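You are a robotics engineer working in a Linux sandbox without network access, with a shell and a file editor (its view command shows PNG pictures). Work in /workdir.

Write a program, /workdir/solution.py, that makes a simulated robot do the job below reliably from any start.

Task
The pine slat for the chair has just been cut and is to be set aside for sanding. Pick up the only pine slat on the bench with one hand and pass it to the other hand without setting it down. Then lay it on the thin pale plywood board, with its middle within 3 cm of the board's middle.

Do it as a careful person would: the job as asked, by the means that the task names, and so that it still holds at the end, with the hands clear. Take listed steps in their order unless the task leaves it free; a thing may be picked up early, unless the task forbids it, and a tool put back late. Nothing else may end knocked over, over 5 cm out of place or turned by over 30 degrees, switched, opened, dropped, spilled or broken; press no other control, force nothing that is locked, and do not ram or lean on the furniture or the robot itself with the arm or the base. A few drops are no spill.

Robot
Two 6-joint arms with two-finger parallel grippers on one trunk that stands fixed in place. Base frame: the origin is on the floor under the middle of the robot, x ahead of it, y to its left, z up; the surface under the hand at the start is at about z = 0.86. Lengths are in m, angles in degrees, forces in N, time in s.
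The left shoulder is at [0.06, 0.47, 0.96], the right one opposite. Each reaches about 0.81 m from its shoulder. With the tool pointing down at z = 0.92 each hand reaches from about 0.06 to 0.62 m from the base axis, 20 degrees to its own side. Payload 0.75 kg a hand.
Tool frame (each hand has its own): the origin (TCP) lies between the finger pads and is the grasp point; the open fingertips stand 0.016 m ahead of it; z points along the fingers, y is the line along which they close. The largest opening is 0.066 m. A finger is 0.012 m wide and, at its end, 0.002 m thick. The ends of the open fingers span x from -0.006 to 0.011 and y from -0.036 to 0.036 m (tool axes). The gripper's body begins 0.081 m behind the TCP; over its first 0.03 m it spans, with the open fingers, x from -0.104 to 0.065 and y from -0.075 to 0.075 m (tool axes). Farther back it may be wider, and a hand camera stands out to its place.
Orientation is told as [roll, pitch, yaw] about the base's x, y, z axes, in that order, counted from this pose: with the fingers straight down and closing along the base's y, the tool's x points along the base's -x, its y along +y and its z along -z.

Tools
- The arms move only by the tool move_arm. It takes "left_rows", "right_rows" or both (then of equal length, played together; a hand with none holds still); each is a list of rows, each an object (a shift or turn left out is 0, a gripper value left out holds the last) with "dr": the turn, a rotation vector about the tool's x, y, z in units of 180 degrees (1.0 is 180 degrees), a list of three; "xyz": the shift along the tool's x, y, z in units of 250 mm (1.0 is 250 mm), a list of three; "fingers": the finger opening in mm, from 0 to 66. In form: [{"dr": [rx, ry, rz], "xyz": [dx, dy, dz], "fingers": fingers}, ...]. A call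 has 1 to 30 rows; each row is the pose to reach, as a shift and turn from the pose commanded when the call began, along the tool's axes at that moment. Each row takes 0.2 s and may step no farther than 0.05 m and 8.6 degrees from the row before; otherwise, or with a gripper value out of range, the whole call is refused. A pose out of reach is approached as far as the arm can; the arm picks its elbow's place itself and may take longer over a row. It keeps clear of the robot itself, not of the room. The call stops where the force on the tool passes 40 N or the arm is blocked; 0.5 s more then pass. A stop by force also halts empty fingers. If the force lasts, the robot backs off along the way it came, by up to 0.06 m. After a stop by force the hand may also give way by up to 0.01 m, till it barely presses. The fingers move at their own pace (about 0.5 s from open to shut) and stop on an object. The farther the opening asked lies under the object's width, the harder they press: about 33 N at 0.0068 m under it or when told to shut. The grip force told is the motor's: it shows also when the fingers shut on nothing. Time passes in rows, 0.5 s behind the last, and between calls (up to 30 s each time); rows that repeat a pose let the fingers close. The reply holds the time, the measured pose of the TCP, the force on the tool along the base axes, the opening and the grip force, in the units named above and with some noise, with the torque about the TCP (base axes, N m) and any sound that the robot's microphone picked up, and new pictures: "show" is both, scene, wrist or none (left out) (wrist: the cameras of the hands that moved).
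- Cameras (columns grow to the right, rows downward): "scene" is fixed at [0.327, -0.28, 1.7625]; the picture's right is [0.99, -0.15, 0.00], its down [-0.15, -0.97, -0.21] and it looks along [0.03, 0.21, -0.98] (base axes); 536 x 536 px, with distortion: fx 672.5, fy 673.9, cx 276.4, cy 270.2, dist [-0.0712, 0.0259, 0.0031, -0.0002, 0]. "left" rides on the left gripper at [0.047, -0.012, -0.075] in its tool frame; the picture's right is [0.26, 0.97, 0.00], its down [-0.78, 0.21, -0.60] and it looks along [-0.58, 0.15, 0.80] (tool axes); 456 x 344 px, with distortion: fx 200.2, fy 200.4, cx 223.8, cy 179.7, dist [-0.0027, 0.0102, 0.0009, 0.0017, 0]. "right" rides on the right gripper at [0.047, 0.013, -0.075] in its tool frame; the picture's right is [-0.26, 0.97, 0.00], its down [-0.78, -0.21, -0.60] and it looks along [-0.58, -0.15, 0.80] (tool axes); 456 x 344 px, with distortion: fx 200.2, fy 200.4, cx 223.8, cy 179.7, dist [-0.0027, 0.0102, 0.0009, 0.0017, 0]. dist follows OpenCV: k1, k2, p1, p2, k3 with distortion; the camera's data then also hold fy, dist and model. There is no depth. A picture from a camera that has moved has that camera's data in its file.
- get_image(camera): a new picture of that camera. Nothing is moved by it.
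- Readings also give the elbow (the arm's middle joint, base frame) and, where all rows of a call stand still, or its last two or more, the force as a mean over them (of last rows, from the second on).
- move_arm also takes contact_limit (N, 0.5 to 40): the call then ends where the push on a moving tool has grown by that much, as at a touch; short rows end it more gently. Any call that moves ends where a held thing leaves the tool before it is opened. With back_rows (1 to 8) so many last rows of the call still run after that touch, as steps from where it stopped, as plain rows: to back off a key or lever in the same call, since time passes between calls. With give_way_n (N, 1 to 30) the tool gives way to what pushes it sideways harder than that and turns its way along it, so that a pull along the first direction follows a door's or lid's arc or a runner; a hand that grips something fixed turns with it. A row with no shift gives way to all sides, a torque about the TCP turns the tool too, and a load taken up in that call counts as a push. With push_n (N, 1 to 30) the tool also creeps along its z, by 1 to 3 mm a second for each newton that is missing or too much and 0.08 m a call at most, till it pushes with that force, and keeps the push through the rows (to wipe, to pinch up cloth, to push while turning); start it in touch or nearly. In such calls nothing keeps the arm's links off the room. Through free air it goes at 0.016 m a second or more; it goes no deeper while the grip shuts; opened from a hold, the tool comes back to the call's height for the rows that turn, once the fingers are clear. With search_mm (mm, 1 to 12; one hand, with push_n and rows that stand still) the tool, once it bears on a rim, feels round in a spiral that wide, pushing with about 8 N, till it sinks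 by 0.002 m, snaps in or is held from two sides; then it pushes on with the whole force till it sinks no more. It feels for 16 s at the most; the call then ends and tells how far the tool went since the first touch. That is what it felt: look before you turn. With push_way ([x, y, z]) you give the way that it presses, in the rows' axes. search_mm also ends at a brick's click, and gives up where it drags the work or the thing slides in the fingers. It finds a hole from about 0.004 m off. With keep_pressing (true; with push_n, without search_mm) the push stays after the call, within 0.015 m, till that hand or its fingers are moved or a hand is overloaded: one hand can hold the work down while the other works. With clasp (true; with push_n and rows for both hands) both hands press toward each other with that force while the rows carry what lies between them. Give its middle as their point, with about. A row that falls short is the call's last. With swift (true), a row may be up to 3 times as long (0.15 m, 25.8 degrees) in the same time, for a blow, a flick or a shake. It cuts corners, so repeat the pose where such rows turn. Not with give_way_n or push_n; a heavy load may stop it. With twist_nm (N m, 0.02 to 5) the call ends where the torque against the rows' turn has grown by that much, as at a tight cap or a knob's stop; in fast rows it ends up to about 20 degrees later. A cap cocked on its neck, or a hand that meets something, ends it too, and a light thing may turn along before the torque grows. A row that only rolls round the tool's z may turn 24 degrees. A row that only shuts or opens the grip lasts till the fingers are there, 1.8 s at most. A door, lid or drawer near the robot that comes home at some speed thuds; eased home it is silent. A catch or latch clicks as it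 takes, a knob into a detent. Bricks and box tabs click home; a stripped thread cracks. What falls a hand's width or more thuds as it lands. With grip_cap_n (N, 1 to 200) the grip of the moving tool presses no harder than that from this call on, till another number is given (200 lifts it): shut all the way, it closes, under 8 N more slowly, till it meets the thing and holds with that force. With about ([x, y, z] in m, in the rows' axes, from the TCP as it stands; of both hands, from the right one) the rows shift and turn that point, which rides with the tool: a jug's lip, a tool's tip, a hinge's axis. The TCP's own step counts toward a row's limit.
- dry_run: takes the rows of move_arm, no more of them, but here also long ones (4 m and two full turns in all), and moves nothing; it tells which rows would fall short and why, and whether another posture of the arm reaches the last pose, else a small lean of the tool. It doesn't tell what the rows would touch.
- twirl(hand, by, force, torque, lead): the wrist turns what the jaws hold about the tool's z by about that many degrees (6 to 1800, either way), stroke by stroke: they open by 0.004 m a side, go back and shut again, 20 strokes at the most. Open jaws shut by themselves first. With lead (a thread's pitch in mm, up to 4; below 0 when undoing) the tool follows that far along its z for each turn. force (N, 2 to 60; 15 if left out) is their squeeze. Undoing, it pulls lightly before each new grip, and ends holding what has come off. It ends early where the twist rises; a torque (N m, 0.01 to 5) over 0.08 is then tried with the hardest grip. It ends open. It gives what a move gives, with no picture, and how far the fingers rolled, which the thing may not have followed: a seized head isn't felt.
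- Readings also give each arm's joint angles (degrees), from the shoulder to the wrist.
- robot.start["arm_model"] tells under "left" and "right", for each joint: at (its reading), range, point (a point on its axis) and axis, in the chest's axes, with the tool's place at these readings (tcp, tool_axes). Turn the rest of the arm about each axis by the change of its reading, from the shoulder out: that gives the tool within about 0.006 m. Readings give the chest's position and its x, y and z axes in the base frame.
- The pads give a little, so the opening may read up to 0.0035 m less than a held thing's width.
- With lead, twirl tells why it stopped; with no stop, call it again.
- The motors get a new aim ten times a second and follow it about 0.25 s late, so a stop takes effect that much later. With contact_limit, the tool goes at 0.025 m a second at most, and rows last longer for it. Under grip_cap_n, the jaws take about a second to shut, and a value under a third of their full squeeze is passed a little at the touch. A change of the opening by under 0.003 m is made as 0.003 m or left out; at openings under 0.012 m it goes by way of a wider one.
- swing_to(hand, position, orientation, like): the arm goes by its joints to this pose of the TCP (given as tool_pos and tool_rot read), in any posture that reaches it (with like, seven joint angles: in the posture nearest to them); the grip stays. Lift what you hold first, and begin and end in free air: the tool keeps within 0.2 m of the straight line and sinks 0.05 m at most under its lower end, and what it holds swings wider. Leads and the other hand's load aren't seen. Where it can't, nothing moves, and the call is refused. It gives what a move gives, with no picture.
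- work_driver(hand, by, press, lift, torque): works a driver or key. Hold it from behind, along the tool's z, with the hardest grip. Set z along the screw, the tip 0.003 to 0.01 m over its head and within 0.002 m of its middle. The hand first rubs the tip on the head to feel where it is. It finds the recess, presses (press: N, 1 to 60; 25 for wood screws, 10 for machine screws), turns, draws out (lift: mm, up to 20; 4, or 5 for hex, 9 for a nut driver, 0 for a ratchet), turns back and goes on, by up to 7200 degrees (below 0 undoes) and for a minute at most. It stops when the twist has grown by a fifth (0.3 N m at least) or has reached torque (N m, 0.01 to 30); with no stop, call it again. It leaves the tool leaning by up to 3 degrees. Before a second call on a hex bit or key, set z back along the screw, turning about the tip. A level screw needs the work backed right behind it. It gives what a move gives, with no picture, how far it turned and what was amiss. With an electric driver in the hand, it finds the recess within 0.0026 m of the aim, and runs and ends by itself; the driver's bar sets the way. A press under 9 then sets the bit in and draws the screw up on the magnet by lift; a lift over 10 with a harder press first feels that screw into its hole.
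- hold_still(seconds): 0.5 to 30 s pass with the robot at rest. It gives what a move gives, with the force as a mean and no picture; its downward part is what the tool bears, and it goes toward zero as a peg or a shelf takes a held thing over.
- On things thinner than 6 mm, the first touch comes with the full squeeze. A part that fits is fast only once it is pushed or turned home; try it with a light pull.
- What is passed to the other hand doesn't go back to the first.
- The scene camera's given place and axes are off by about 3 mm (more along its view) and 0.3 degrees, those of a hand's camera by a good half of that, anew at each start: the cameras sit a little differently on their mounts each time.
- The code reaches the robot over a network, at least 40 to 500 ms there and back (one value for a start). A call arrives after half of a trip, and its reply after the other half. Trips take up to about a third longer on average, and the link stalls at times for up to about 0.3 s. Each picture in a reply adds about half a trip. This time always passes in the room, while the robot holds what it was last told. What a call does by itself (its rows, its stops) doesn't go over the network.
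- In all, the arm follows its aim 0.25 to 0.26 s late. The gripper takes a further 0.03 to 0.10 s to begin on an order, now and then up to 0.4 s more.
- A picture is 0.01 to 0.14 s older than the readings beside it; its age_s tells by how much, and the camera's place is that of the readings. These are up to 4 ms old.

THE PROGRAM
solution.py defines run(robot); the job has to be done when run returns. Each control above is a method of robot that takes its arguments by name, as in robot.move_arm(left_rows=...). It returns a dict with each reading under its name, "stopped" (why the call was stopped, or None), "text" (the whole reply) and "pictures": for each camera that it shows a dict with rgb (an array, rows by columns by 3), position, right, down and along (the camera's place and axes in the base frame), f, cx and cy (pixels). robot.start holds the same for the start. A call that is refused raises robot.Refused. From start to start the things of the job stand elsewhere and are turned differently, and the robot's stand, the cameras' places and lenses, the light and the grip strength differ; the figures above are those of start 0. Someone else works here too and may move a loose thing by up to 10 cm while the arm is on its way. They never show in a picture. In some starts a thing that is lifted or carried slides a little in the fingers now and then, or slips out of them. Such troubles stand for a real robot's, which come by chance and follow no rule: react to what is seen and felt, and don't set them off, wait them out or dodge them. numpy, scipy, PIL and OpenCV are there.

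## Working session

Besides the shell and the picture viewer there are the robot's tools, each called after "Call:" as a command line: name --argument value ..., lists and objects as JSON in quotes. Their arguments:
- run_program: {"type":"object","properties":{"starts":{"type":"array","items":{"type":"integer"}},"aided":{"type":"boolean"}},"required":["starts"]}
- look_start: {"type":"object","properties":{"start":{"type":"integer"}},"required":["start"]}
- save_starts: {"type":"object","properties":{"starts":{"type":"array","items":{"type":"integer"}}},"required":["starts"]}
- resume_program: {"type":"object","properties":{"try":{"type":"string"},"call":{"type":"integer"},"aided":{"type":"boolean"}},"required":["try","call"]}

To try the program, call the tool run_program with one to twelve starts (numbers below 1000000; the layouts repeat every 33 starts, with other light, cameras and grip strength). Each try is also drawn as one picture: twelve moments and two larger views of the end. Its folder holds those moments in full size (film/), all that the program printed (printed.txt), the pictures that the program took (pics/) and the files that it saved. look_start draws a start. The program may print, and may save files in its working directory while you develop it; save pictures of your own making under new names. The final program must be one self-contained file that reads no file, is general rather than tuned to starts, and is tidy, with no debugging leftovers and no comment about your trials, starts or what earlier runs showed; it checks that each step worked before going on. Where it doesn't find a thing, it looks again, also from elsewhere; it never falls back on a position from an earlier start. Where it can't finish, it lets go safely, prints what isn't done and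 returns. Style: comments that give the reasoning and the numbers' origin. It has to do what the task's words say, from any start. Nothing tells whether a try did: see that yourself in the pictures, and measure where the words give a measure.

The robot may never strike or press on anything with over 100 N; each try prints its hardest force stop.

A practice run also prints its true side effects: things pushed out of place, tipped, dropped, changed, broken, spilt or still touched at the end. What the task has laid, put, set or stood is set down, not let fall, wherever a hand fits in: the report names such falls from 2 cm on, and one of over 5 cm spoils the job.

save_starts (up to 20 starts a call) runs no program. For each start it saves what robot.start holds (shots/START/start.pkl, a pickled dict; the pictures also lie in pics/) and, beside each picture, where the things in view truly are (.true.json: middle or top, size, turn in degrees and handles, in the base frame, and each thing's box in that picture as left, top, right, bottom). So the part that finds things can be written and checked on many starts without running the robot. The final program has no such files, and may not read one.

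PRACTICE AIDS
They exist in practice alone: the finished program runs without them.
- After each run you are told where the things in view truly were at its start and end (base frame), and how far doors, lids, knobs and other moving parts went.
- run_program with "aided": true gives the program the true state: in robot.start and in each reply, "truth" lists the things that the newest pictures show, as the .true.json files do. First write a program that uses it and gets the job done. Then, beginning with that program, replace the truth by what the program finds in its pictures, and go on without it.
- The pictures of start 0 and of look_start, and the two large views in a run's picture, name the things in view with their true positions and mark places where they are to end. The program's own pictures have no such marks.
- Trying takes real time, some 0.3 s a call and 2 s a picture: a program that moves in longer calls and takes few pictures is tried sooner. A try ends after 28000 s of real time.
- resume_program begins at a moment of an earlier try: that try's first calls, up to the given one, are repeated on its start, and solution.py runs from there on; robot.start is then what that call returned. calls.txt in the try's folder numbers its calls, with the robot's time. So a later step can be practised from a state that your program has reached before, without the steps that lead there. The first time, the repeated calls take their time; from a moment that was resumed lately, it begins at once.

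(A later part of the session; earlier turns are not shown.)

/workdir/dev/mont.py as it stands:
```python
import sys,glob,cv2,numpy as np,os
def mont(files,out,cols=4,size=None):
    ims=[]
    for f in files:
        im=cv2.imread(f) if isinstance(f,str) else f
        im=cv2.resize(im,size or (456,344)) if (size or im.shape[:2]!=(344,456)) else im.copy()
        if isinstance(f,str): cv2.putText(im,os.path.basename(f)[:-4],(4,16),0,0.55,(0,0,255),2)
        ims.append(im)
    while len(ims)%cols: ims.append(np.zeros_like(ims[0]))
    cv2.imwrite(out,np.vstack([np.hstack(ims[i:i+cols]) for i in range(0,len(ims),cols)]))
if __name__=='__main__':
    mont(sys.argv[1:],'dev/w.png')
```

```bash
cd /workdir && grep -n "find\|HOOK\|Setback" runs/018_start73/trace.txt | cut -c1-140 | head -60; python3 dev/ov.py 018_start73:20,22 raw
```

```text
4:  3    find scene [270. 140.   9.] q0.64 sides[74.6 74.9] ends[73.4 31.3] at[464.7  38.1 864.5] -8.1
5:  3    find scene [300.  38.  20.] q0.48 sides[46.8 59.3] ends[70.8 22.3] at[ 459.5 -146.9  870. ] -21.7
6:  3    find scene [300.  20.  38.] q0.41 sides[42.8 37.5] ends[71. 25.] at[ 461.2 -148.3  879. ] -16.8
9:  5    find hand [270. 140.   9.] q0.74 sides[74.1 73.2] ends[75.3 72.2] at[471.1  37.7 862.3] -5.9
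10:  5    find hand [300.  38.  20.] q0.52 sides[78.7 40.7] ends[78.8 25.4] at[ 473.5 -144.6  870. ] -18.6
11:  5    find hand [300.  20.  38.] q0.46 sides[57.  35.9] ends[85.8 28.1] at[506.5  65.8 888. ] -3.5
14:  7    find hand [270. 140.   9.] q0.32 sides[30.7 35.9] ends[65.6 13.3] at[468.7  33.8 852.4] -3.9
15:  7    find hand [300.  38.  20.] q0.48 sides[32.7 77.3] ends[70. 27.] at[ 472.3 -144.1  853.1] -18.2
16:  7    find hand [300.  20.  38.] q0.41 sides[31.9 79.3] ends[72.8  3.6] at[ 461.  -163.2  874.6] -12.3
19:  9    find hand [270. 140.   9.] q0.68 sides[73.7 61. ] ends[74.4 65.7] at[475.3  46.3 867.6] -5.9
20:  9    find hand [300.  38.  20.] q0.30 sides[26.8 38.8] ends[65.1  5. ] at[331.  200.9 870. ] -1.5
21:  9    find hand [300.  20.  38.] q0.40 sides[60.6 27.5] ends[62.7 24. ] at[456.9  85.3 888. ] -2.7
24: 11    find hand [270. 140.   9.] q0.56 sides[63.6 66.1] ends[70.7 25.9] at[467.8  45.9 838.3] -7.5
25: 11    find hand [300.  38.  20.] q0.10 sides[6.9 7.1] ends[39.1  0. ] at[ 579.5 -397.8  870. ] 54.5
26: 11    find hand [300.  20.  38.] q0.32 sides[40.4 16.4] ends[52.1 50.7] at[ 538.5 -232.3  879. ] -36.4
29: 13    find hand [270. 140.   9.] q0.66 sides[53.3 73.6] ends[75.4 68.3] at[468.7  32.  849.5] -5.3
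30: 13    find hand [300.  38.  20.] q0.75 sides[74.8 80.1] ends[76.8 63.8] at[ 470.1 -149.8  870. ] -19.5
31:HOOK slat 0.09793627977188712 225.6568621436841
35:Setback: the right hand's camera does not show the slat where it should be
40: 20    find scene [270. 140.   9.] q0.63 sides[73.9 74.2] ends[73.6 27.9] at[464.2  37.9 864.5] -8.3
41: 20    find scene [300.  38.  20.] q0.50 sides[47.5 60.2] ends[72.4 25.7] at[ 460.7 -147.5  870. ] -21.5
42: 20    find scene [300.  20.  38.] q0.46 sides[48.3 57.5] ends[23.8 51.9] at[794.4 -99.1 879. ] 88.2
45: 22    find hand [270. 140.   9.] q0.73 sides[74.4 72.9] ends[74.8 69.7] at[470.5  46.3 861.9] -7.6
46: 22    find hand [300.  38.  20.] q0.47 sides[68.1 28.7] ends[80.2 35.6] at[491.8  94.9 879. ] -5.1
47: 22    find hand [300.  20.  38.] q0.49 sides[49.7 31.1] ends[88.1 64.8] at[470.5  78.5 888. ] -10.2
53:Setback: the arm did not get to its goal
58: 31    find scene [270. 140.   9.] q0.64 sides[74.9 71.4] ends[74.5 31.8] at[463.8  37.8 864.5] -9.4
59: 31    find scene [300.  38.  20.] q0.49 sides[46.6 60.1] ends[73.2 22.8] at[ 459.5 -146.9  870. ] -21.6
60: 31    find scene [300.  20.  38.] q0.45 sides[48.7 55.4] ends[19.4 54.9] at[794.6 -97.6 879. ] 88.5
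63: 33    find hand [270. 140.   9.] q0.43 sides[67.1 30.5] ends[49.8 28.3] at[475.1 -59.7 860.1] 18.6
64: 33    find hand [300.  38.  20.] q0.45 sides[71.1 33.2] ends[68.7 22.2] at[436.8 -20.  878.2] 17.8
65: 33    find hand [300.  20.  38.] q0.41 sides[70.  37.7] ends[70.8 10. ] at[424.6 -18.3 884.1] 15.0
68: 35    find hand [270. 140.   9.] q0.43 sides[25.8 75.4] ends[73.1 23.9] at[460.1  28.1 879.4] -10.2
69: 35    find hand [300.  38.  20.] q0.33 sides[30.6 19. ] ends[88.4 43.9] at[452.   34.1 879. ] 48.7
70: 35    find hand [300.  20.  38.] q0.37 sides[24.9 26.6] ends[88.3 68.7] at[436.2  46.4 888. ] 43.1
73: 37    find hand [270. 140.   9.] q0.29 sides[80.5 13.3] ends[28.2 19.2] at[ 433.9 -187.9  893. ] -22.4
74: 37    find hand [300.  38.  20.] q0.70 sides[81.8 58.2] ends[74.6 67. ] at[ 448.5 -145.9  882.5] -23.4
112: 74    find scene [270. 140.   9.] q0.68 sides[72.9 74. ] ends[75.8 44. ] at[465.8  38.6 864.5] -10.1
124: 84    find scene [270. 140.   9.] q0.62 sides[72.2 73.3] ends[76.3 26.3] at[463.8  38.7 864.5] -9.0
137: 95    find scene [270. 140.   9.] q0.64 sides[68.6 75.1] ends[71.8 36.9] at[471.1  36.8 864.5] -7.8
144:100    find scene [270. 140.   9.] q0.70 sides[74.8 76.4] ends[70.5 51.6] at[465.8  46.4 864.5] -9.2
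145:100    find scene [300.  38.  20.] q0.49 sides[43.4 80.8] ends[36.1 30. ] at[492.   41.3 879. ] -1.9
146:HOOK repick
163:116    find scene [270. 140.   9.] q0.64 sides[54.2 77.4] ends[77.  48.5] at[464.4  47.9 864.5] -10.7
173:124    find scene [270. 140.   9.] q0.55 sides[60.8 66.7] ends[68.3 23.7] at[470.5  44.9 864.5] -7.8
186:135    find scene [270. 140.   9.] q0.61 sides[53.5 75.9] ends[56.  53.3] at[464.1  47.2 864.5] -9.9
199:146    find scene [270. 140.   9.] q0.59 sides[59.9 74.6] ends[61.5 32.7] at[470.6  46.1 864.5] -10.3
206:151    find scene [270. 140.   9.] q0.68 sides[75.2 75.3] ends[53.9 59.2] at[464.   47.6 864.5] -11.0
207:151    find scene [300.  38.  20.] q0.54 sides[43.4 84.5] ends[78.3 22.5] at[471.7  42.9 879. ] -0.0
```

View /workdir/dev/w.png

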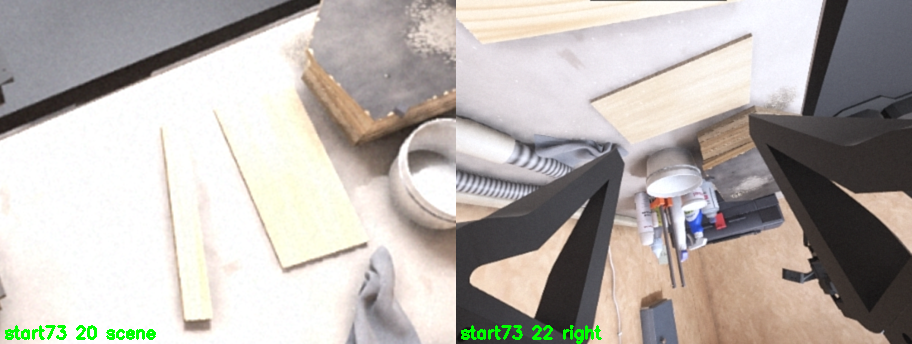

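```bash
cd /workdir && wc -l dev/src.py && sed -n 1,400p dev/src.py
```

```text
742 dev/src.py
"""Pick up the pine slat, pass it to the other hand and lay it on the plywood board."""
from contextlib import suppress
from itertools import chain, permutations

import cv2
import numpy as np
from scipy.spatial.transform import Rotation

BENCH_Z = 0.86
SLAT = np.array([0.30, 0.038, 0.020])
BOARD = np.array([0.27, 0.14, 0.009])

SIDE = {"left": 1.0, "right": -1.0}
SHOULDER = {hand: np.array([0.06, 0.47 * side, 0.96]) for hand, side in SIDE.items()}
HAND_LENGTH = 0.20
EASY_REACH = 0.575
FULL_REACH = 0.598
OPEN, SHUT = 66, 0
TOOL_DOWN = np.diag([-1.0, 1.0, -1.0])
UP = np.array([0.0, 0.0, 1.0])

LEAN = 35.0
OFFSET = 0.058
FRONT = np.array([-0.104, 0.0, -0.081])
HAND_GAP = 0.025
CARRY_Z = 0.96
TRAVEL_Z = 1.06
CELL = 0.003
MAP_MIDDLE = np.array([0.5, 0.0])
MAP_CELLS = 380
YELLOW, LIGHT, WOOD, BLIND = range(4)
HOVER = 0.04
CLEAR = 0.58
SPOTS = [(0.48, 0.0), (0.52, -0.18), (0.45, 0.12), (0.5, -0.34), (0.62, -0.1)]


class Setback(Exception):
    """A step did not work; the job can go on after a fresh look."""


class Stuck(Exception):
    """The job cannot be finished."""


# ---------------------------------------------------------------- geometry

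def turn(axis, degrees):
    return Rotation.from_euler(axis, degrees, degrees=True).as_matrix()


def unit(v):
    return v / np.maximum(np.linalg.norm(v, axis=-1, keepdims=True), 1e-9)


def ramp(value, low, high):
    return np.clip((value - low) / (high - low), 0, 1)


def wrap(degrees):
    return (degrees + 180) % 360 - 180


class Pose:
    """A place and three axes (the columns of a matrix)."""

    def __init__(self, place, axes):
        self.place = np.asarray(place, float)
        self.axes = axes

    def __matmul__(self, other):
        return Pose(self.point(other.place), self.axes @ other.axes)

    def inverse(self):
        return Pose(-self.place @ self.axes, self.axes.T)

    def point(self, local):
        return self.place + np.asarray(local) @ self.axes.T

    def local(self, point):
        return (point - self.place) @ self.axes

    def shifted(self, by):
        return Pose(self.place + by, self.axes)

    def abreast(self, other):
        return self.shifted(self.axes[:, 0] * self.local(other.place)[0])

    def reversed(self):
        return Pose(self.place, self.axes @ turn("z", 180))

    @property
    def yaw(self):
        return np.degrees(np.arctan2(self.axes[1, 0], self.axes[0, 0]))


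def level(xy, z, yaw):
    return Pose([xy[0], xy[1], z], turn("z", yaw))


def apart(one, other):
    return np.linalg.norm((one.place - other.place)[:2])


def grip_pose(size, offset=OFFSET, lean=LEAN):
    tip = 0.016 * np.cos(np.radians(lean)) + 0.011 * np.sin(np.radians(lean))
    height = max(-size[2] / 2 + tip + 0.001, size[2] / 2 - 0.003)
    return Pose([-offset, 0, height], turn("y", -lean) @ TOOL_DOWN)


def wrist_of(hand, tool):
    return tool.place - HAND_LENGTH * tool.axes[:, 2] - SHOULDER[hand]


def stretch(hand, tool):
    return np.linalg.norm(wrist_of(hand, tool))


def twist(hand, tool):
    wrist = wrist_of(hand, tool)
    heading = np.degrees(np.arctan2(-tool.axes[0, 1], tool.axes[1, 1]))
    return wrap(heading - np.degrees(np.arctan2(wrist[1], wrist[0])))


def drawn_in(hand, tool):
    wrist = wrist_of(hand, tool)
    excess = np.hypot(*wrist[:2]) - np.sqrt(EASY_REACH ** 2 - wrist[2] ** 2)
    return tool.shifted(-max(excess, 0) * unit(wrist * [1, 1, 0]))


def lookout(hand, spot):
    return drawn_in(hand, level(spot, BENCH_Z, -80 * SIDE[hand]) @ Pose([-0.20, 0.02 * -SIDE[hand], 0.24], turn("y", -32) @ TOOL_DOWN))


def strain(hand, tool):
    reach = stretch(hand, tool)
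    return (200 * max(reach - EASY_REACH, 0) + 2000 * max(reach - FULL_REACH, 0)
            + max(abs(twist(hand, tool)) - 100, 0) / 5)


# ---------------------------------------------------------------- seeing

class Sighting:
    def __init__(self, pose, size, sides=(0, 0), ends=(0, 0)):
        self.pose, self.size = pose, size
        self.sides, self.ends = np.array(sides, float), np.array(ends, float)

    def quality(self):
        return self.sides.prod() ** (1 / 3) * np.maximum(self.ends, 0.1).prod() ** (1 / 6)


def rise(inside, outside, layer, half):
    step = np.maximum(inside[..., layer] - outside[..., layer], 0)
    return step / (step + half)


def unless_blind(strength, inside, outside):
    blind = np.maximum(inside[..., BLIND], outside[..., BLIND])
    return strength * (1 - blind) + 0.3 * blind


def wood_edge(inside, outside, deep, far):
    shade = rise(inside, outside, LIGHT, 0.10) + rise(outside, inside, LIGHT, 0.10)
    step = np.maximum(rise(inside, outside, YELLOW, 0.03), 0.8 * shade)
    strength = (step + 0.3 * (1 - far[..., WOOD])) / 1.3 * (0.15 + 0.85 * deep[..., WOOD])
    return unless_blind(strength, inside, outside)


def top_edge(inside, outside, deep, far):
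    colour = rise(inside, outside, YELLOW, 0.03) * deep[..., WOOD] * (1 - far[..., WOOD])
    return unless_blind(np.maximum(colour, rise(inside, outside, LIGHT, 0.06)), inside, outside)


def over(board, pose):
    return board is not None and np.all(np.abs(board.local(pose.place)[:2]) < BOARD[:2] / 2)


def resting(pose, size, board):
    """The level pose of a thing that lies there, on the board or on the bench."""
    return level(pose.place, BENCH_Z + (BOARD[2] if over(board, pose) else 0) + size[2] / 2, pose.yaw)


class View:
    def __init__(self, picture, steady, board=None):
        self.picture = picture
        self.steady = steady
        self.board = board
        axes = np.array([picture["right"], picture["down"], picture["along"]], float)
        self.camera = Pose(picture["position"], axes.T)
        logs = np.log(cv2.GaussianBlur(picture["rgb"].astype(np.float32), (0, 0), 0.9) + 10)
        red, green, blue = cv2.split(logs)
        light = logs.mean(axis=2)
        light -= np.percentile(light, 85)
        yellow = (green - blue) - 0.5 * (red - green)
        yellow -= np.percentile(yellow[light > -0.35], 25)
        wood = ramp(yellow, 0.02, 0.05) * ramp(light, -0.9, -0.6)
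        self.layers = np.dstack([yellow, light, wood, ramp(-light, 1.0, 1.4)]).astype(np.float32)

    def project(self, points):
        pic = self.picture
        local = self.camera.local(points)
        depth = np.maximum(local[..., 2], 1e-3)
        x, y = local[..., 0] / depth, local[..., 1] / depth
        k1, k2, p1, p2, k3 = pic["dist"]
        r2 = np.minimum(x * x + y * y, 2.0)
        gain = 1 + r2 * (k1 + r2 * (k2 + r2 * k3))
        column = pic["f"] * (x * gain + 2 * p1 * x * y + p2 * (r2 + 2 * x * x)) + pic["cx"]
        row = pic["fy"] * (y * gain + p1 * (r2 + 2 * y * y) + 2 * p2 * x * y) + pic["cy"]
        return np.stack([column, row], axis=-1)

    def shows(self, pixels, margin=0):
        last = np.array(self.layers.shape[1::-1]) - 1
        return np.all((pixels >= margin) & (pixels <= last - margin), axis=-1)

    def sample(self, pixels):
        grid = pixels.reshape(-1, pixels.shape[-2], 2).astype(np.float32)
        values = cv2.remap(self.layers, grid, None, cv2.INTER_LINEAR, borderMode=cv2.BORDER_REPLICATE)
        return values.reshape(pixels.shape[:-1] + (-1,))

    def from_above(self, z):
        steps = (np.arange(MAP_CELLS) - MAP_CELLS / 2) * CELL
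        x, y = np.meshgrid(MAP_MIDDLE[0] + steps, MAP_MIDDLE[1] + steps)
        points = np.dstack([x, y, np.full_like(x, z)])
        pixels = self.project(points)
        steep = unit(self.camera.place - points)[..., 2] > np.cos(np.radians(57))
        return self.sample(pixels) * (self.shows(pixels) & steep)[..., None].astype(np.float32)

    def outline(self, places, axes, size, along, stations, top_only=False):
        across = 1 - along
        sign = np.array([1.0, -1.0])
        eye = np.einsum("nij,ni->nj", axes, self.camera.place - places)
        face_seen = eye[:, across, None] * sign > size[across] / 2
        points = np.zeros((len(places), 2, len(stations), 3))
        points[..., along] = stations
        points[..., across] = sign[:, None] * size[across] / 2
        points[..., 2] = np.where(face_seen & (not top_only), -size[2] / 2, size[2] / 2)[..., None]
        return self.project(places[:, None, None] + points @ axes.transpose(0, 2, 1)[:, None])

    def edge_strength(self, pixels, gap, measure):
        outward = unit(pixels[:, :, -1] - pixels[:, :, 0])[..., ::-1] * [1, -1]
        middle = pixels.mean(axis=2)
        outward *= np.sign(np.sum(outward * (middle - middle[:, ::-1]), axis=-1, keepdims=True))
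        samples = (self.sample(pixels + reach * outward[:, :, None]) for reach in (-gap, gap, -gap - 2, gap + 3))
        return (measure(*samples) * self.shows(pixels)).mean(axis=2)

    def fit(self, guess, size, spread, pivot=0.0, span=(-1.0, 1.0)):
        """spread: along, across, up (m), roll, pitch, yaw (deg)"""
        inner = size[0] / 2 - 0.02
        line = np.linspace(max(span[0], -inner), min(span[1], inner), 200)
        pixels = self.project(guess.point(np.outer(line, [1, 0, 0]) + UP * size[2] / 2))
        seen = self.shows(pixels, margin=8)
        if seen.sum() < 20:
            return Sighting(guess, size)
        run = np.r_[0, np.cumsum(np.linalg.norm(np.diff(pixels[seen], axis=0), axis=1) ** 0.7)]
        stations = np.interp(np.linspace(0, run[-1], 24), run, line[seen]), np.linspace(-0.4, 0.4, 7) * size[1]
        end_weights = 0.15 * (np.abs(span[::-1]) > size[0] / 2)
        on_wood = size is not BOARD and over(self.board, guess)
        arm = np.array([pivot, 0, 0])
        scale = np.r_[spread[:3], np.radians(spread[3:])]

        def poses(trials):
            change = trials * scale
            axes = guess.axes @ Rotation.from_rotvec(change[:, 3:]).as_matrix()
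            return guess.point(arm + change[:, :3]) - axes @ arm, axes

        def edges(trials, gap):
            boxes = poses(trials)
            return [self.edge_strength(self.outline(*boxes, size, along, stations[along], on_wood), gap,
                                       top_edge if on_wood else wood_edge) for along in (0, 1)]

        def ranked(trials, gap):
            trials = np.clip(trials, -4, 4)
            sides, ends = edges(trials, gap)
            merit = np.sqrt(sides.prod(axis=1)) + ends @ end_weights - 0.004 * np.sum(trials ** 2, axis=1)
            return trials[np.argsort(-merit)]

        rng = np.random.default_rng(0)
        trials = rng.normal(0, 1.5, (3000, 6)) * (scale > 0)
        coarse = (7, 6, 5, 4) if not self.steady else ()
        for gap in coarse + (3, 2.5, 2, 1.5, 1.5, 1.5, 1.5):
            best = ranked(trials, gap)[:80]
            a, b, c = best[rng.integers(0, 80, (3, 700))]
            trials = np.vstack([best, a + 0.6 * (b - c) + rng.normal(0, 0.004 * gap, a.shape) * (scale > 0)])
        slid = np.tile(best[:10].mean(axis=0), (200, 1))
        slid[:, 0] = np.linspace(-3, 3, 200)
        winner = ranked(slid, 1.5)[:1]
        (place,), (axes,) = poses(winner)
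        (sides,), (ends,) = edges(winner, 2)
        return Sighting(Pose(place, axes), size, sides, ends)

    def candidates(self, size, measure, count=5):
        layers = self.from_above(BENCH_Z + size[2])
        length, width = (int(round(s / CELL)) for s in size[:2])
        half = MAP_CELLS / 2
        peaks = []
        for yaw in range(-90, 90, 2):
            turned = cv2.warpAffine(layers, cv2.getRotationMatrix2D((half, half), yaw, 1), layers.shape[:2])
            found = []
            for axis, run, offset in ((0, (length, 1), width // 2), (1, (1, width), length // 2)):
                mean = cv2.blur(turned, (5, 1) if axis == 0 else (1, 5))
                slack = 3 if self.steady else 3 + 2 * (offset // 10)
                for sign in (1, -1):
                    edge = cv2.blur(measure(*(np.roll(mean, sign * cells, axis) for cells in (1, -1, 2, -2))), run)
                    edge = cv2.dilate(edge, np.ones((slack, 1) if axis == 0 else (1, slack)))
                    found.append(np.roll(edge, -sign * offset, axis))
            match = np.sqrt(np.abs(found[0] * found[1])) + 0.2 * (found[2] + found[3])
            match *= cv2.blur(turned[..., WOOD], (length, width))
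            row, column = np.unravel_index(match.argmax(), match.shape)
            xy = MAP_MIDDLE + turn("z", yaw)[:2, :2] @ ((np.array([column, row]) - half) * CELL)
            peaks.append((match[row, column], level(xy, BENCH_Z + size[2] / 2, yaw)))
        poses = []
        for _, pose in sorted(peaks, key=lambda peak: -peak[0]):
            if not any(apart(pose, other) < 0.012 and abs(pose.yaw - other.yaw) < 7 for other in poses):
                poses.append(pose)
        return poses[:count]

    def find(self, size, hint=None):
        spread = (0.008, 0.005, 0, 0, 0, 2) if self.steady else (0.012, 0.01, 0.01, 2.5, 2.5, 3)
        poses = self.candidates(size, wood_edge) + ([hint] if hint else [])
        if self.board and size is not BOARD:
            poses += [pose for pose in self.candidates(size, top_edge) if over(self.board, pose)]
        fits = [self.fit(resting(pose, size, self.board), size, spread) for pose in poses]
        return max(fits, key=Sighting.quality)

    def settle_on(self, board):
        """Returns the board's level pose"""
        self.board = resting(board, BOARD, None)
        self.camera = self.board @ board.inverse() @ self.camera
        self.steady = True
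        corners = self.project(self.board.point(BOARD / 2 * [[1, 1, 1], [1, -1, 1], [-1, -1, 1], [-1, 1, 1]]))
        face, rim = np.zeros((2, *self.layers.shape[:2]), np.uint8)
        cv2.fillConvexPoly(face, np.round(corners).astype(np.int32), 1)
        for along in (0, 1):
            stations = np.linspace(-0.5, 0.5, 9) * BOARD[along]
            edges = self.outline(self.board.place[None], self.board.axes[None], BOARD, along, stations)[0]
            cv2.polylines(rim, list(np.round(edges).astype(np.int32)), False, 1, thickness=5)
        self.layers[face > 0, WOOD] = 1
        self.layers[rim > 0, BLIND] = 1
        return self.board


# ---------------------------------------------------------------- moving

class Arms:
    def __init__(self, robot):
        self.robot = robot
        self.reading = robot.start
        self.holder = None
        self.held_width = 0.0

    def tool(self, hand):
        angles = self.reading[hand + "_tool_rot"]
        return Pose(self.reading[hand + "_tool_pos"], turn("xyz", angles) @ TOOL_DOWN)

    def width(self, hand):
        return self.reading[hand + "_gripper_width"]

    def look(self, camera, board=None):
        hand, show = (camera, "wrist") if camera in SIDE else ("left", "scene")
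        self.reading = self.robot.move_arm(**{hand + "_rows": [{"xyz": [0, 0, 0]}]}, show=show)
        self.check_load()
        return View(self.reading["pictures"][camera], camera not in SIDE, board)

    def send(self, goals, step=0.045, **options):
        """One call toward the goals. Returns why it stopped, or None."""
        ways = {}
        for hand, goal in goals.items():
            way = self.tool(hand).inverse() @ goal
            ways[hand] = way.place, Rotation.from_matrix(way.axes).as_rotvec()
        steps = max(max(np.linalg.norm(shift), np.linalg.norm(spin) * 0.33) for shift, spin in ways.values()) / step
        paces = [1.0] if steps <= 0.5 else [0.3, 0.7] + [1.0] * int(np.ceil(max(steps - 2, 0))) + [0.7, 0.3]
        shares = (np.cumsum(paces) / np.sum(paces))[:30]
        rows = {hand + "_rows": [{"xyz": (share * shift / 0.25).tolist(), "dr": (share * spin / np.pi).tolist()}
                                 for share in shares] for hand, (shift, spin) in ways.items()}
        self.reading = self.robot.move_arm(**rows, **options)
        self.check_load()
        return self.reading["stopped"]

    def nudge(self, hand, shift):
        """Returns how far the hand followed"""
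        before = self.tool(hand)
        self.send({hand: before.shifted(shift)}, step=0.01)
        return self.tool(hand).place - before.place

    def miss(self, hand, goal):
        way = self.tool(hand).inverse() @ goal
        return max(np.linalg.norm(way.place), 0.1 * Rotation.from_matrix(way.axes).magnitude())

    def move(self, goals, within=0.02, step=0.045):
        stops = 0
        for _ in range(3):
            stop = self.send(goals, step)
            if stop:
                stops += 1
                if stops > 1:
                    raise Setback(stop)
            elif all(self.miss(hand, goal) < within for hand, goal in goals.items()):
                return
        if any(self.miss(hand, goal) > max(within, 0.02) for hand, goal in goals.items()):
            raise Setback("the arm did not get to its goal")
```

```bash
cd /workdir && sed -n 400,800p dev/src.py
```

```text
    def grips(self, hand, width):
        return abs(self.width(hand) - width) < 0.006

    def check_load(self):
        if self.holder and not self.grips(self.holder, self.held_width):
            self.holder = None
            raise Setback("the slat has slipped out of the fingers")

    def fingers(self, hand, opening):
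        for _ in range(3):
            self.reading = self.robot.move_arm(**{hand + "_rows": [{"fingers": opening}] * 4})
            if not self.reading["stopped"]:
                return


# ---------------------------------------------------------------- the job

class Job:
    def __init__(self, robot):
        self.arms = Arms(robot)
        self.troubles = Setback, robot.Refused
        self.origin = None
        self.size = SLAT
        self.grip = None
        self.board = None
        self.giver, self.taker = "right", "left"
        self.passed = False
        self.laid = None
        self.refused_yaws = []

    # -- looking round

    def rise(self, hand, z):
        tool = self.arms.tool(hand)
        if tool.place[2] < z - 0.02:
            self.arms.move({hand: drawn_in(hand, tool.shifted(UP * (z - tool.place[2])))}, within=0.03, step=0.03)

    def park(self, hands):
        places = {hand: Pose([0.29, SIDE[hand] * 0.40, 1.10], TOOL_DOWN) for hand in hands}
        places = {hand: place for hand, place in places.items() if self.arms.miss(hand, place) > 0.04}
        for hand in places:
            self.rise(hand, TRAVEL_Z)
        if places:
            self.arms.move(places, within=0.04)

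    def hand_views(self, spots):
        for spot in spots:
            place = lookout(self.giver, spot)
            if self.arms.miss(self.giver, place) > 0.03:
                self.arms.move({self.giver: place}, within=0.03)
            yield self.arms.look(self.giver)

    def spot_board(self, view, anywhere=True):
        seen = view.find(BOARD, self.board)
        shift = apart(seen.pose, self.board) if self.board else np.inf
        if seen.quality() < (0.38 if shift < 0.02 else 0.52) or (shift > 0.04 and not anywhere):
            return False
        self.board = view.settle_on(seen.pose)
        return True

    def spot_slat(self, view):
        seen = view.find(SLAT, self.laid)
        if seen.quality() < CLEAR and not self.laid:
            on_edge = view.find(SLAT[[0, 2, 1]])
            seen = on_edge if on_edge.quality() > seen.quality() + 0.1 else seen
        return seen

    def survey(self):
        """Find the board and, unless it is held, the slat."""
        self.park(SIDE)
        board_seen, sightings = False, []
        for view in chain([self.arms.look("scene")], self.hand_views(([self.board.place] if self.board else []) + SPOTS)):
            board_seen = self.spot_board(view, anywhere=not board_seen) or board_seen
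            if board_seen and self.arms.holder:
                return None
            if board_seen:
                seen = self.spot_slat(view)
                if seen.quality() > (0.42 if over(view.board, seen.pose) else CLEAR):
                    return seen
                sightings.append(seen)
        best = max(sightings, key=Sighting.quality, default=None)
        if best and best.quality() > 0.45:
            return best
        raise Stuck("the slat was not found" if board_seen else "the board was not found")

    # -- gripping

    def sight(self, hand, slat, grip, spread, least):
        seen = self.arms.look(hand, self.board).fit(slat, self.size, spread, grip.place[0], (-0.13, 0.04) if self.arms.holder else (-1.0, 1.0))
        if seen.sides.min() < least:
            raise Setback(f"the {hand} hand's camera does not show the slat where it should be")
        if not self.arms.holder and seen.ends[0] < 0.25:
            raise Setback("the slat's far end is not where it was")
        return seen

    def approach(self, hand, slat, grip, height, low, high):
        arms = self.arms
        aim = grip.shifted([-0.3 * height, 0, height])
        goal, gain = slat @ aim, 1.0
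        for _ in range(8):
            way = goal.place - arms.tool(hand).place
            if arms.send({hand: goal}, step=0.025):
                raise Setback(f"the {hand} hand was stopped on its way to the slat")
            slat = self.sight(hand, slat, grip, (0.008, 0.004, 0.0035, 0.5, 1.3, 0.7), 0.38).pose.abreast(slat)
            error = slat.local(arms.tool(hand).place) - aim.place
            correction = -slat.axes @ (error * ((error < low) | (error > high)))
            if not correction.any():
                return slat
            gain = gain / 2 if correction @ way < 0 else min(2 * gain, 1.0)
            goal = arms.tool(hand).shifted(gain * correction)
        raise Setback(f"the {hand} hand does not come to rest round the slat")

    def take(self, hand, slat, grip):
        arms = self.arms
        standoff = slat @ Pose([-0.09 if arms.holder else -0.155, 0, grip.place[2] + 0.07], grip.axes)
        arms.move({hand: drawn_in(hand, standoff.shifted(UP * max(TRAVEL_Z - standoff.place[2], 0)))}, within=0.04)
        arms.move({hand: standoff}, within=0.012)
        seen = self.sight(hand, slat, grip, (0.015, 0.012, 0.012, 1.5, 2.5, 4), 0.38)
        if not arms.holder and seen.ends[1] < 0.25:
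            raise Setback("the slat's near end is not where it was")
        slat = seen.pose.abreast(slat) if arms.holder else seen.pose
        slat = self.approach(hand, slat, grip, 0.035, [-0.01, -0.005, -0.012], [0.01, 0.005, 0.012])
        slat = self.approach(hand, slat, grip, 0.0, [-0.01, -0.007, -0.008], [0.01, 0.007, 0.005])
        arms.fingers(hand, SHUT)
        if not arms.grips(hand, self.size[1]):
            raise Setback(f"the {hand} hand did not get hold of the slat")
        arms.holder, arms.held_width = hand, self.size[1]
        self.grip = Pose([slat.local(arms.tool(hand).place)[0], 0, grip.place[2]], grip.axes)

    def held_slat(self):
        return self.arms.tool(self.arms.holder) @ self.grip.inverse()

    def regard_grip(self):
        hand = self.arms.holder
        view = self.arms.look(hand, self.board)
        seen = view.fit(self.held_slat(), self.size, (0.01, 0.0015, 0.003, 1.5, 5, 1), self.grip.place[0])
        if seen.sides.min() > 0.35:
            grip = seen.pose.inverse() @ self.arms.tool(hand)
            self.grip = Pose([self.grip.place[0], *grip.place[1:]], grip.axes)

    def carry(self, slat, within=0.012):
        self.arms.move({self.arms.holder: slat @ self.grip}, within, step=0.03)

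    def pick(self, hand, slat):
        options = [(pose, grip_pose(self.size, offset, lean), abs(offset - OFFSET) * 150 + abs(lean - LEAN) / 6)
                   for pose in (slat, slat.reversed()) for offset in (0.045, OFFSET, 0.07, 0.085)
                   for lean in (LEAN, 40)]
        slat, grip, _ = min(options, key=lambda o: o[2] + strain(hand, o[0] @ o[1]))
        if stretch(hand, slat @ grip) > FULL_REACH + 0.005:
            raise Stuck(f"the slat is out of the {hand} hand's reach")
        self.take(hand, slat, grip)
        self.origin, self.laid = slat, None
        tool = self.arms.tool(hand)
        self.arms.move({hand: drawn_in(hand, tool.shifted(UP * (CARRY_Z - slat.place[2])))}, step=0.02)
        self.regard_grip()

    def let_go(self, hand):
        arms = self.arms
        if arms.holder == hand:
            arms.holder = None
        for _ in range(2):
            if arms.width(hand) < 0.063:
                arms.fingers(hand, OPEN)
        tool = arms.tool(hand)
        if tool.place[2] < TRAVEL_Z - 0.02:
            arms.move({hand: drawn_in(hand, tool.shifted(-0.04 * tool.axes[:, 2] + 0.04 * UP))}, within=0.03, step=0.02)

    # -- the handover

    def meeting_place(self, grip):
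        side = SIDE[self.taker]
        wished = self.board.place[:2] - [0, 0.14 * side]

        def cost(slat):
            return (strain(self.giver, slat @ self.grip) + strain(self.taker, (slat.reversed() @ grip).shifted(0.05 * UP))
                    + 20 * np.linalg.norm(slat.place[:2] - wished) + 200 * max((slat.place[1] - wished[1]) * side - 0.04, 0))

        return min((level((x, y), CARRY_Z, 90 * side) for x in np.arange(0.30, 0.55, 0.01)
                    for y in np.arange(-0.2, 0.2, 0.01)), key=cost)

    def hand_over(self):
        offset = self.grip.point(FRONT)[0] + HAND_GAP + grip_pose(self.size, 0).point(FRONT)[0]
        grip = grip_pose(self.size, max(offset, 0.035))
        meeting = self.meeting_place(grip)
        self.carry(meeting)
        self.regard_grip()
        if self.arms.miss(self.giver, meeting @ self.grip) > 0.012:
            self.carry(meeting)
        self.take(self.taker, self.held_slat().reversed(), grip)
        self.passed = True
        self.let_go(self.giver)
        self.park([self.giver])
        self.regard_grip()

    # -- laying down

    def overhang(self, slat, tool):
        axis = np.argmax(np.abs(self.board.axes[1, :2]))
        outward = self.board.axes[:, axis] * np.sign(SIDE[self.arms.holder] * self.board.axes[1, axis])
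        body = tool.point([[x, y, -0.081] for x in (0, 0.065) for y in (-0.075, 0.075)])
        corners = slat.point([[x * self.size[0], y * self.size[1], 0] for x in (-0.5, 0.5) for y in (-0.5, 0.5)])
        return np.max((np.vstack([body, corners]) - self.board.place) @ outward) - BOARD[axis] / 2

    def resting_place(self, grip):
        def cost(option):
            slat, untidiness = option
            tool = slat @ grip
            refused = sum(max(10 - abs(wrap(slat.yaw - yaw)), 0) / 2 for yaw in self.refused_yaws)
            return (untidiness + refused + strain(self.arms.holder, tool.shifted(HOVER * UP))
                    + 150 * max(self.overhang(slat, tool) + 0.025, 0))

        places = ((level(self.board.point([0, shift, 0]), 0, self.board.yaw + askew), abs(wrap(2 * askew)) / 20 + abs(shift) * 160)
                  for askew in np.arange(0, 360, 2.5) for shift in (-0.006, 0, 0.006))
        return min(((resting(place, self.size, self.board), untidiness) for place, untidiness in places), key=cost)[0]

    def watch(self, slat, spread):
        """Where the held slat truly is"""
        before, board_seen = self.board, False
        for view in chain([self.arms.look("scene")], self.hand_views([before.place])):
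            if self.spot_board(view, anywhere=not board_seen):
                board_seen = True
                if apart(self.board, before) > 0.04:
                    break
                seen = view.fit(slat, self.size, spread, self.grip.place[0])
                if seen.sides.min() > 0.27 and apart(seen.pose, slat) < 0.05:
                    return seen.pose
        if not board_seen:
            self.survey()
        if not board_seen or apart(self.board, before) > 0.04:
            self.refused_yaws.clear()
            raise Setback("the board is not where it was")
        return slat

    def touch_down(self, z):
        arms, hand = self.arms, self.arms.holder
        arms.nudge(hand, UP * min(z - arms.tool(hand).place[2], 0))
        lag = 0.0
        for _ in range(8):
            sunk = -arms.nudge(hand, -0.008 * UP)[2]
            lag = lag + 0.008 - sunk if sunk < 0.004 else max(0.008 - sunk, 0)
            if lag > 0.011:
                break
        arms.nudge(hand, lag * UP)
        return arms.tool(hand).place[2] < z + 0.015

    def lay_down(self):
        arms, hand = self.arms, self.arms.holder
        flat = grip_pose(self.size, -self.grip.place[0])
        goal = self.resting_place(flat)
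        on_board = goal.place - self.board.place
        self.refused_yaws.append(goal.yaw)
        slope = ((goal @ flat) @ self.grip.inverse()).axes[2, 0]
        hover = HOVER + max(-slope * (self.size[0] / 2 - flat.place[0]), slope * (self.size[0] / 2 + flat.place[0]))
        tool = goal @ flat
        arms.move({hand: drawn_in(hand, tool.shifted(UP * max(CARRY_Z - goal.place[2], hover + 0.02)))}, step=0.03)
        arms.move({hand: tool.shifted(hover * UP)}, within=0.012, step=0.03)
        felt = self.held_slat()
        seen = self.watch(felt.shifted(-0.005 * UP), (0.012, 0.010, 0.005, 0, 3, 3))
        for _ in range(3):
            bias = (seen.place - felt.place) * [1, 1, 0]
            tool = level(self.board.place + on_board - bias, goal.place[2], goal.yaw) @ flat
            arms.move({hand: tool.shifted(hover * UP)}, within=0.006, step=0.03)
            if not self.touch_down(tool.place[2]):
                raise Setback("the hand met something above the board")
            self.grip, hover = flat, HOVER
            felt = self.held_slat()
            seen = self.watch(level(felt.place + bias, goal.place[2], felt.yaw), (0.010, 0.008, 0, 0, 0, 3))
            if apart(seen, self.board) < 0.016:
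                break
        self.refused_yaws.clear()
        self.laid = seen
        self.let_go(hand)

    def recover(self):
        for hand in SIDE:
            if hand != self.arms.holder:
                self.let_go(hand)
                self.park([hand])
        if self.arms.holder:
            self.rise(self.arms.holder, CARRY_Z + 0.05)
            self.regard_grip()

    def advance(self):
        if not self.arms.holder:
            seen = self.survey()
            if self.laid and apart(seen.pose, self.board) < 0.025:
                self.park(SIDE)
                return True
            self.size = seen.size
            slat = resting(seen.pose, self.size, self.board)
            if not self.passed:
                self.giver, self.taker = min(permutations(SIDE), key=lambda hands: (
                    np.linalg.norm(slat.place - SHOULDER[hands[0]]) + np.linalg.norm(self.board.place - SHOULDER[hands[1]])))
            hand = self.taker if self.passed else self.giver
            self.park([other for other in SIDE if other != hand])
            self.pick(hand, slat)
        if not self.passed:
            self.hand_over()
        self.lay_down()
        return False

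    def do(self):
        troubled = False
        for _ in range(MAX_ROUNDS):
            try:
                if troubled:
                    self.recover()
                    troubled = False
                if self.advance():
                    return
            except self.troubles as setback:
                print("Setback:", setback)
                troubled = True
        raise Stuck("too many setbacks")

    def give_up(self):
        for _ in range(3):
            with suppress(*self.troubles):
                self.recover()
                hand = self.arms.holder
                if hand:
                    flat = grip_pose(self.size, -self.grip.place[0])
                    tool = (self.resting_place(flat) if self.passed else self.origin) @ flat
                    self.arms.move({hand: drawn_in(hand, tool.shifted(0.1 * UP))}, step=0.03)
                    self.arms.move({hand: tool.shifted(HOVER * UP)}, step=0.03)
                    self.touch_down(tool.place[2])
                    self.let_go(hand)
                    self.park([hand])
                return


MAX_ROUNDS = 8


def run(robot):
    job = Job(robot)
    try:
        job.do()
        print("Done.")
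    except Stuck as trouble:
        job.give_up()
        print("Not done:", trouble)
```

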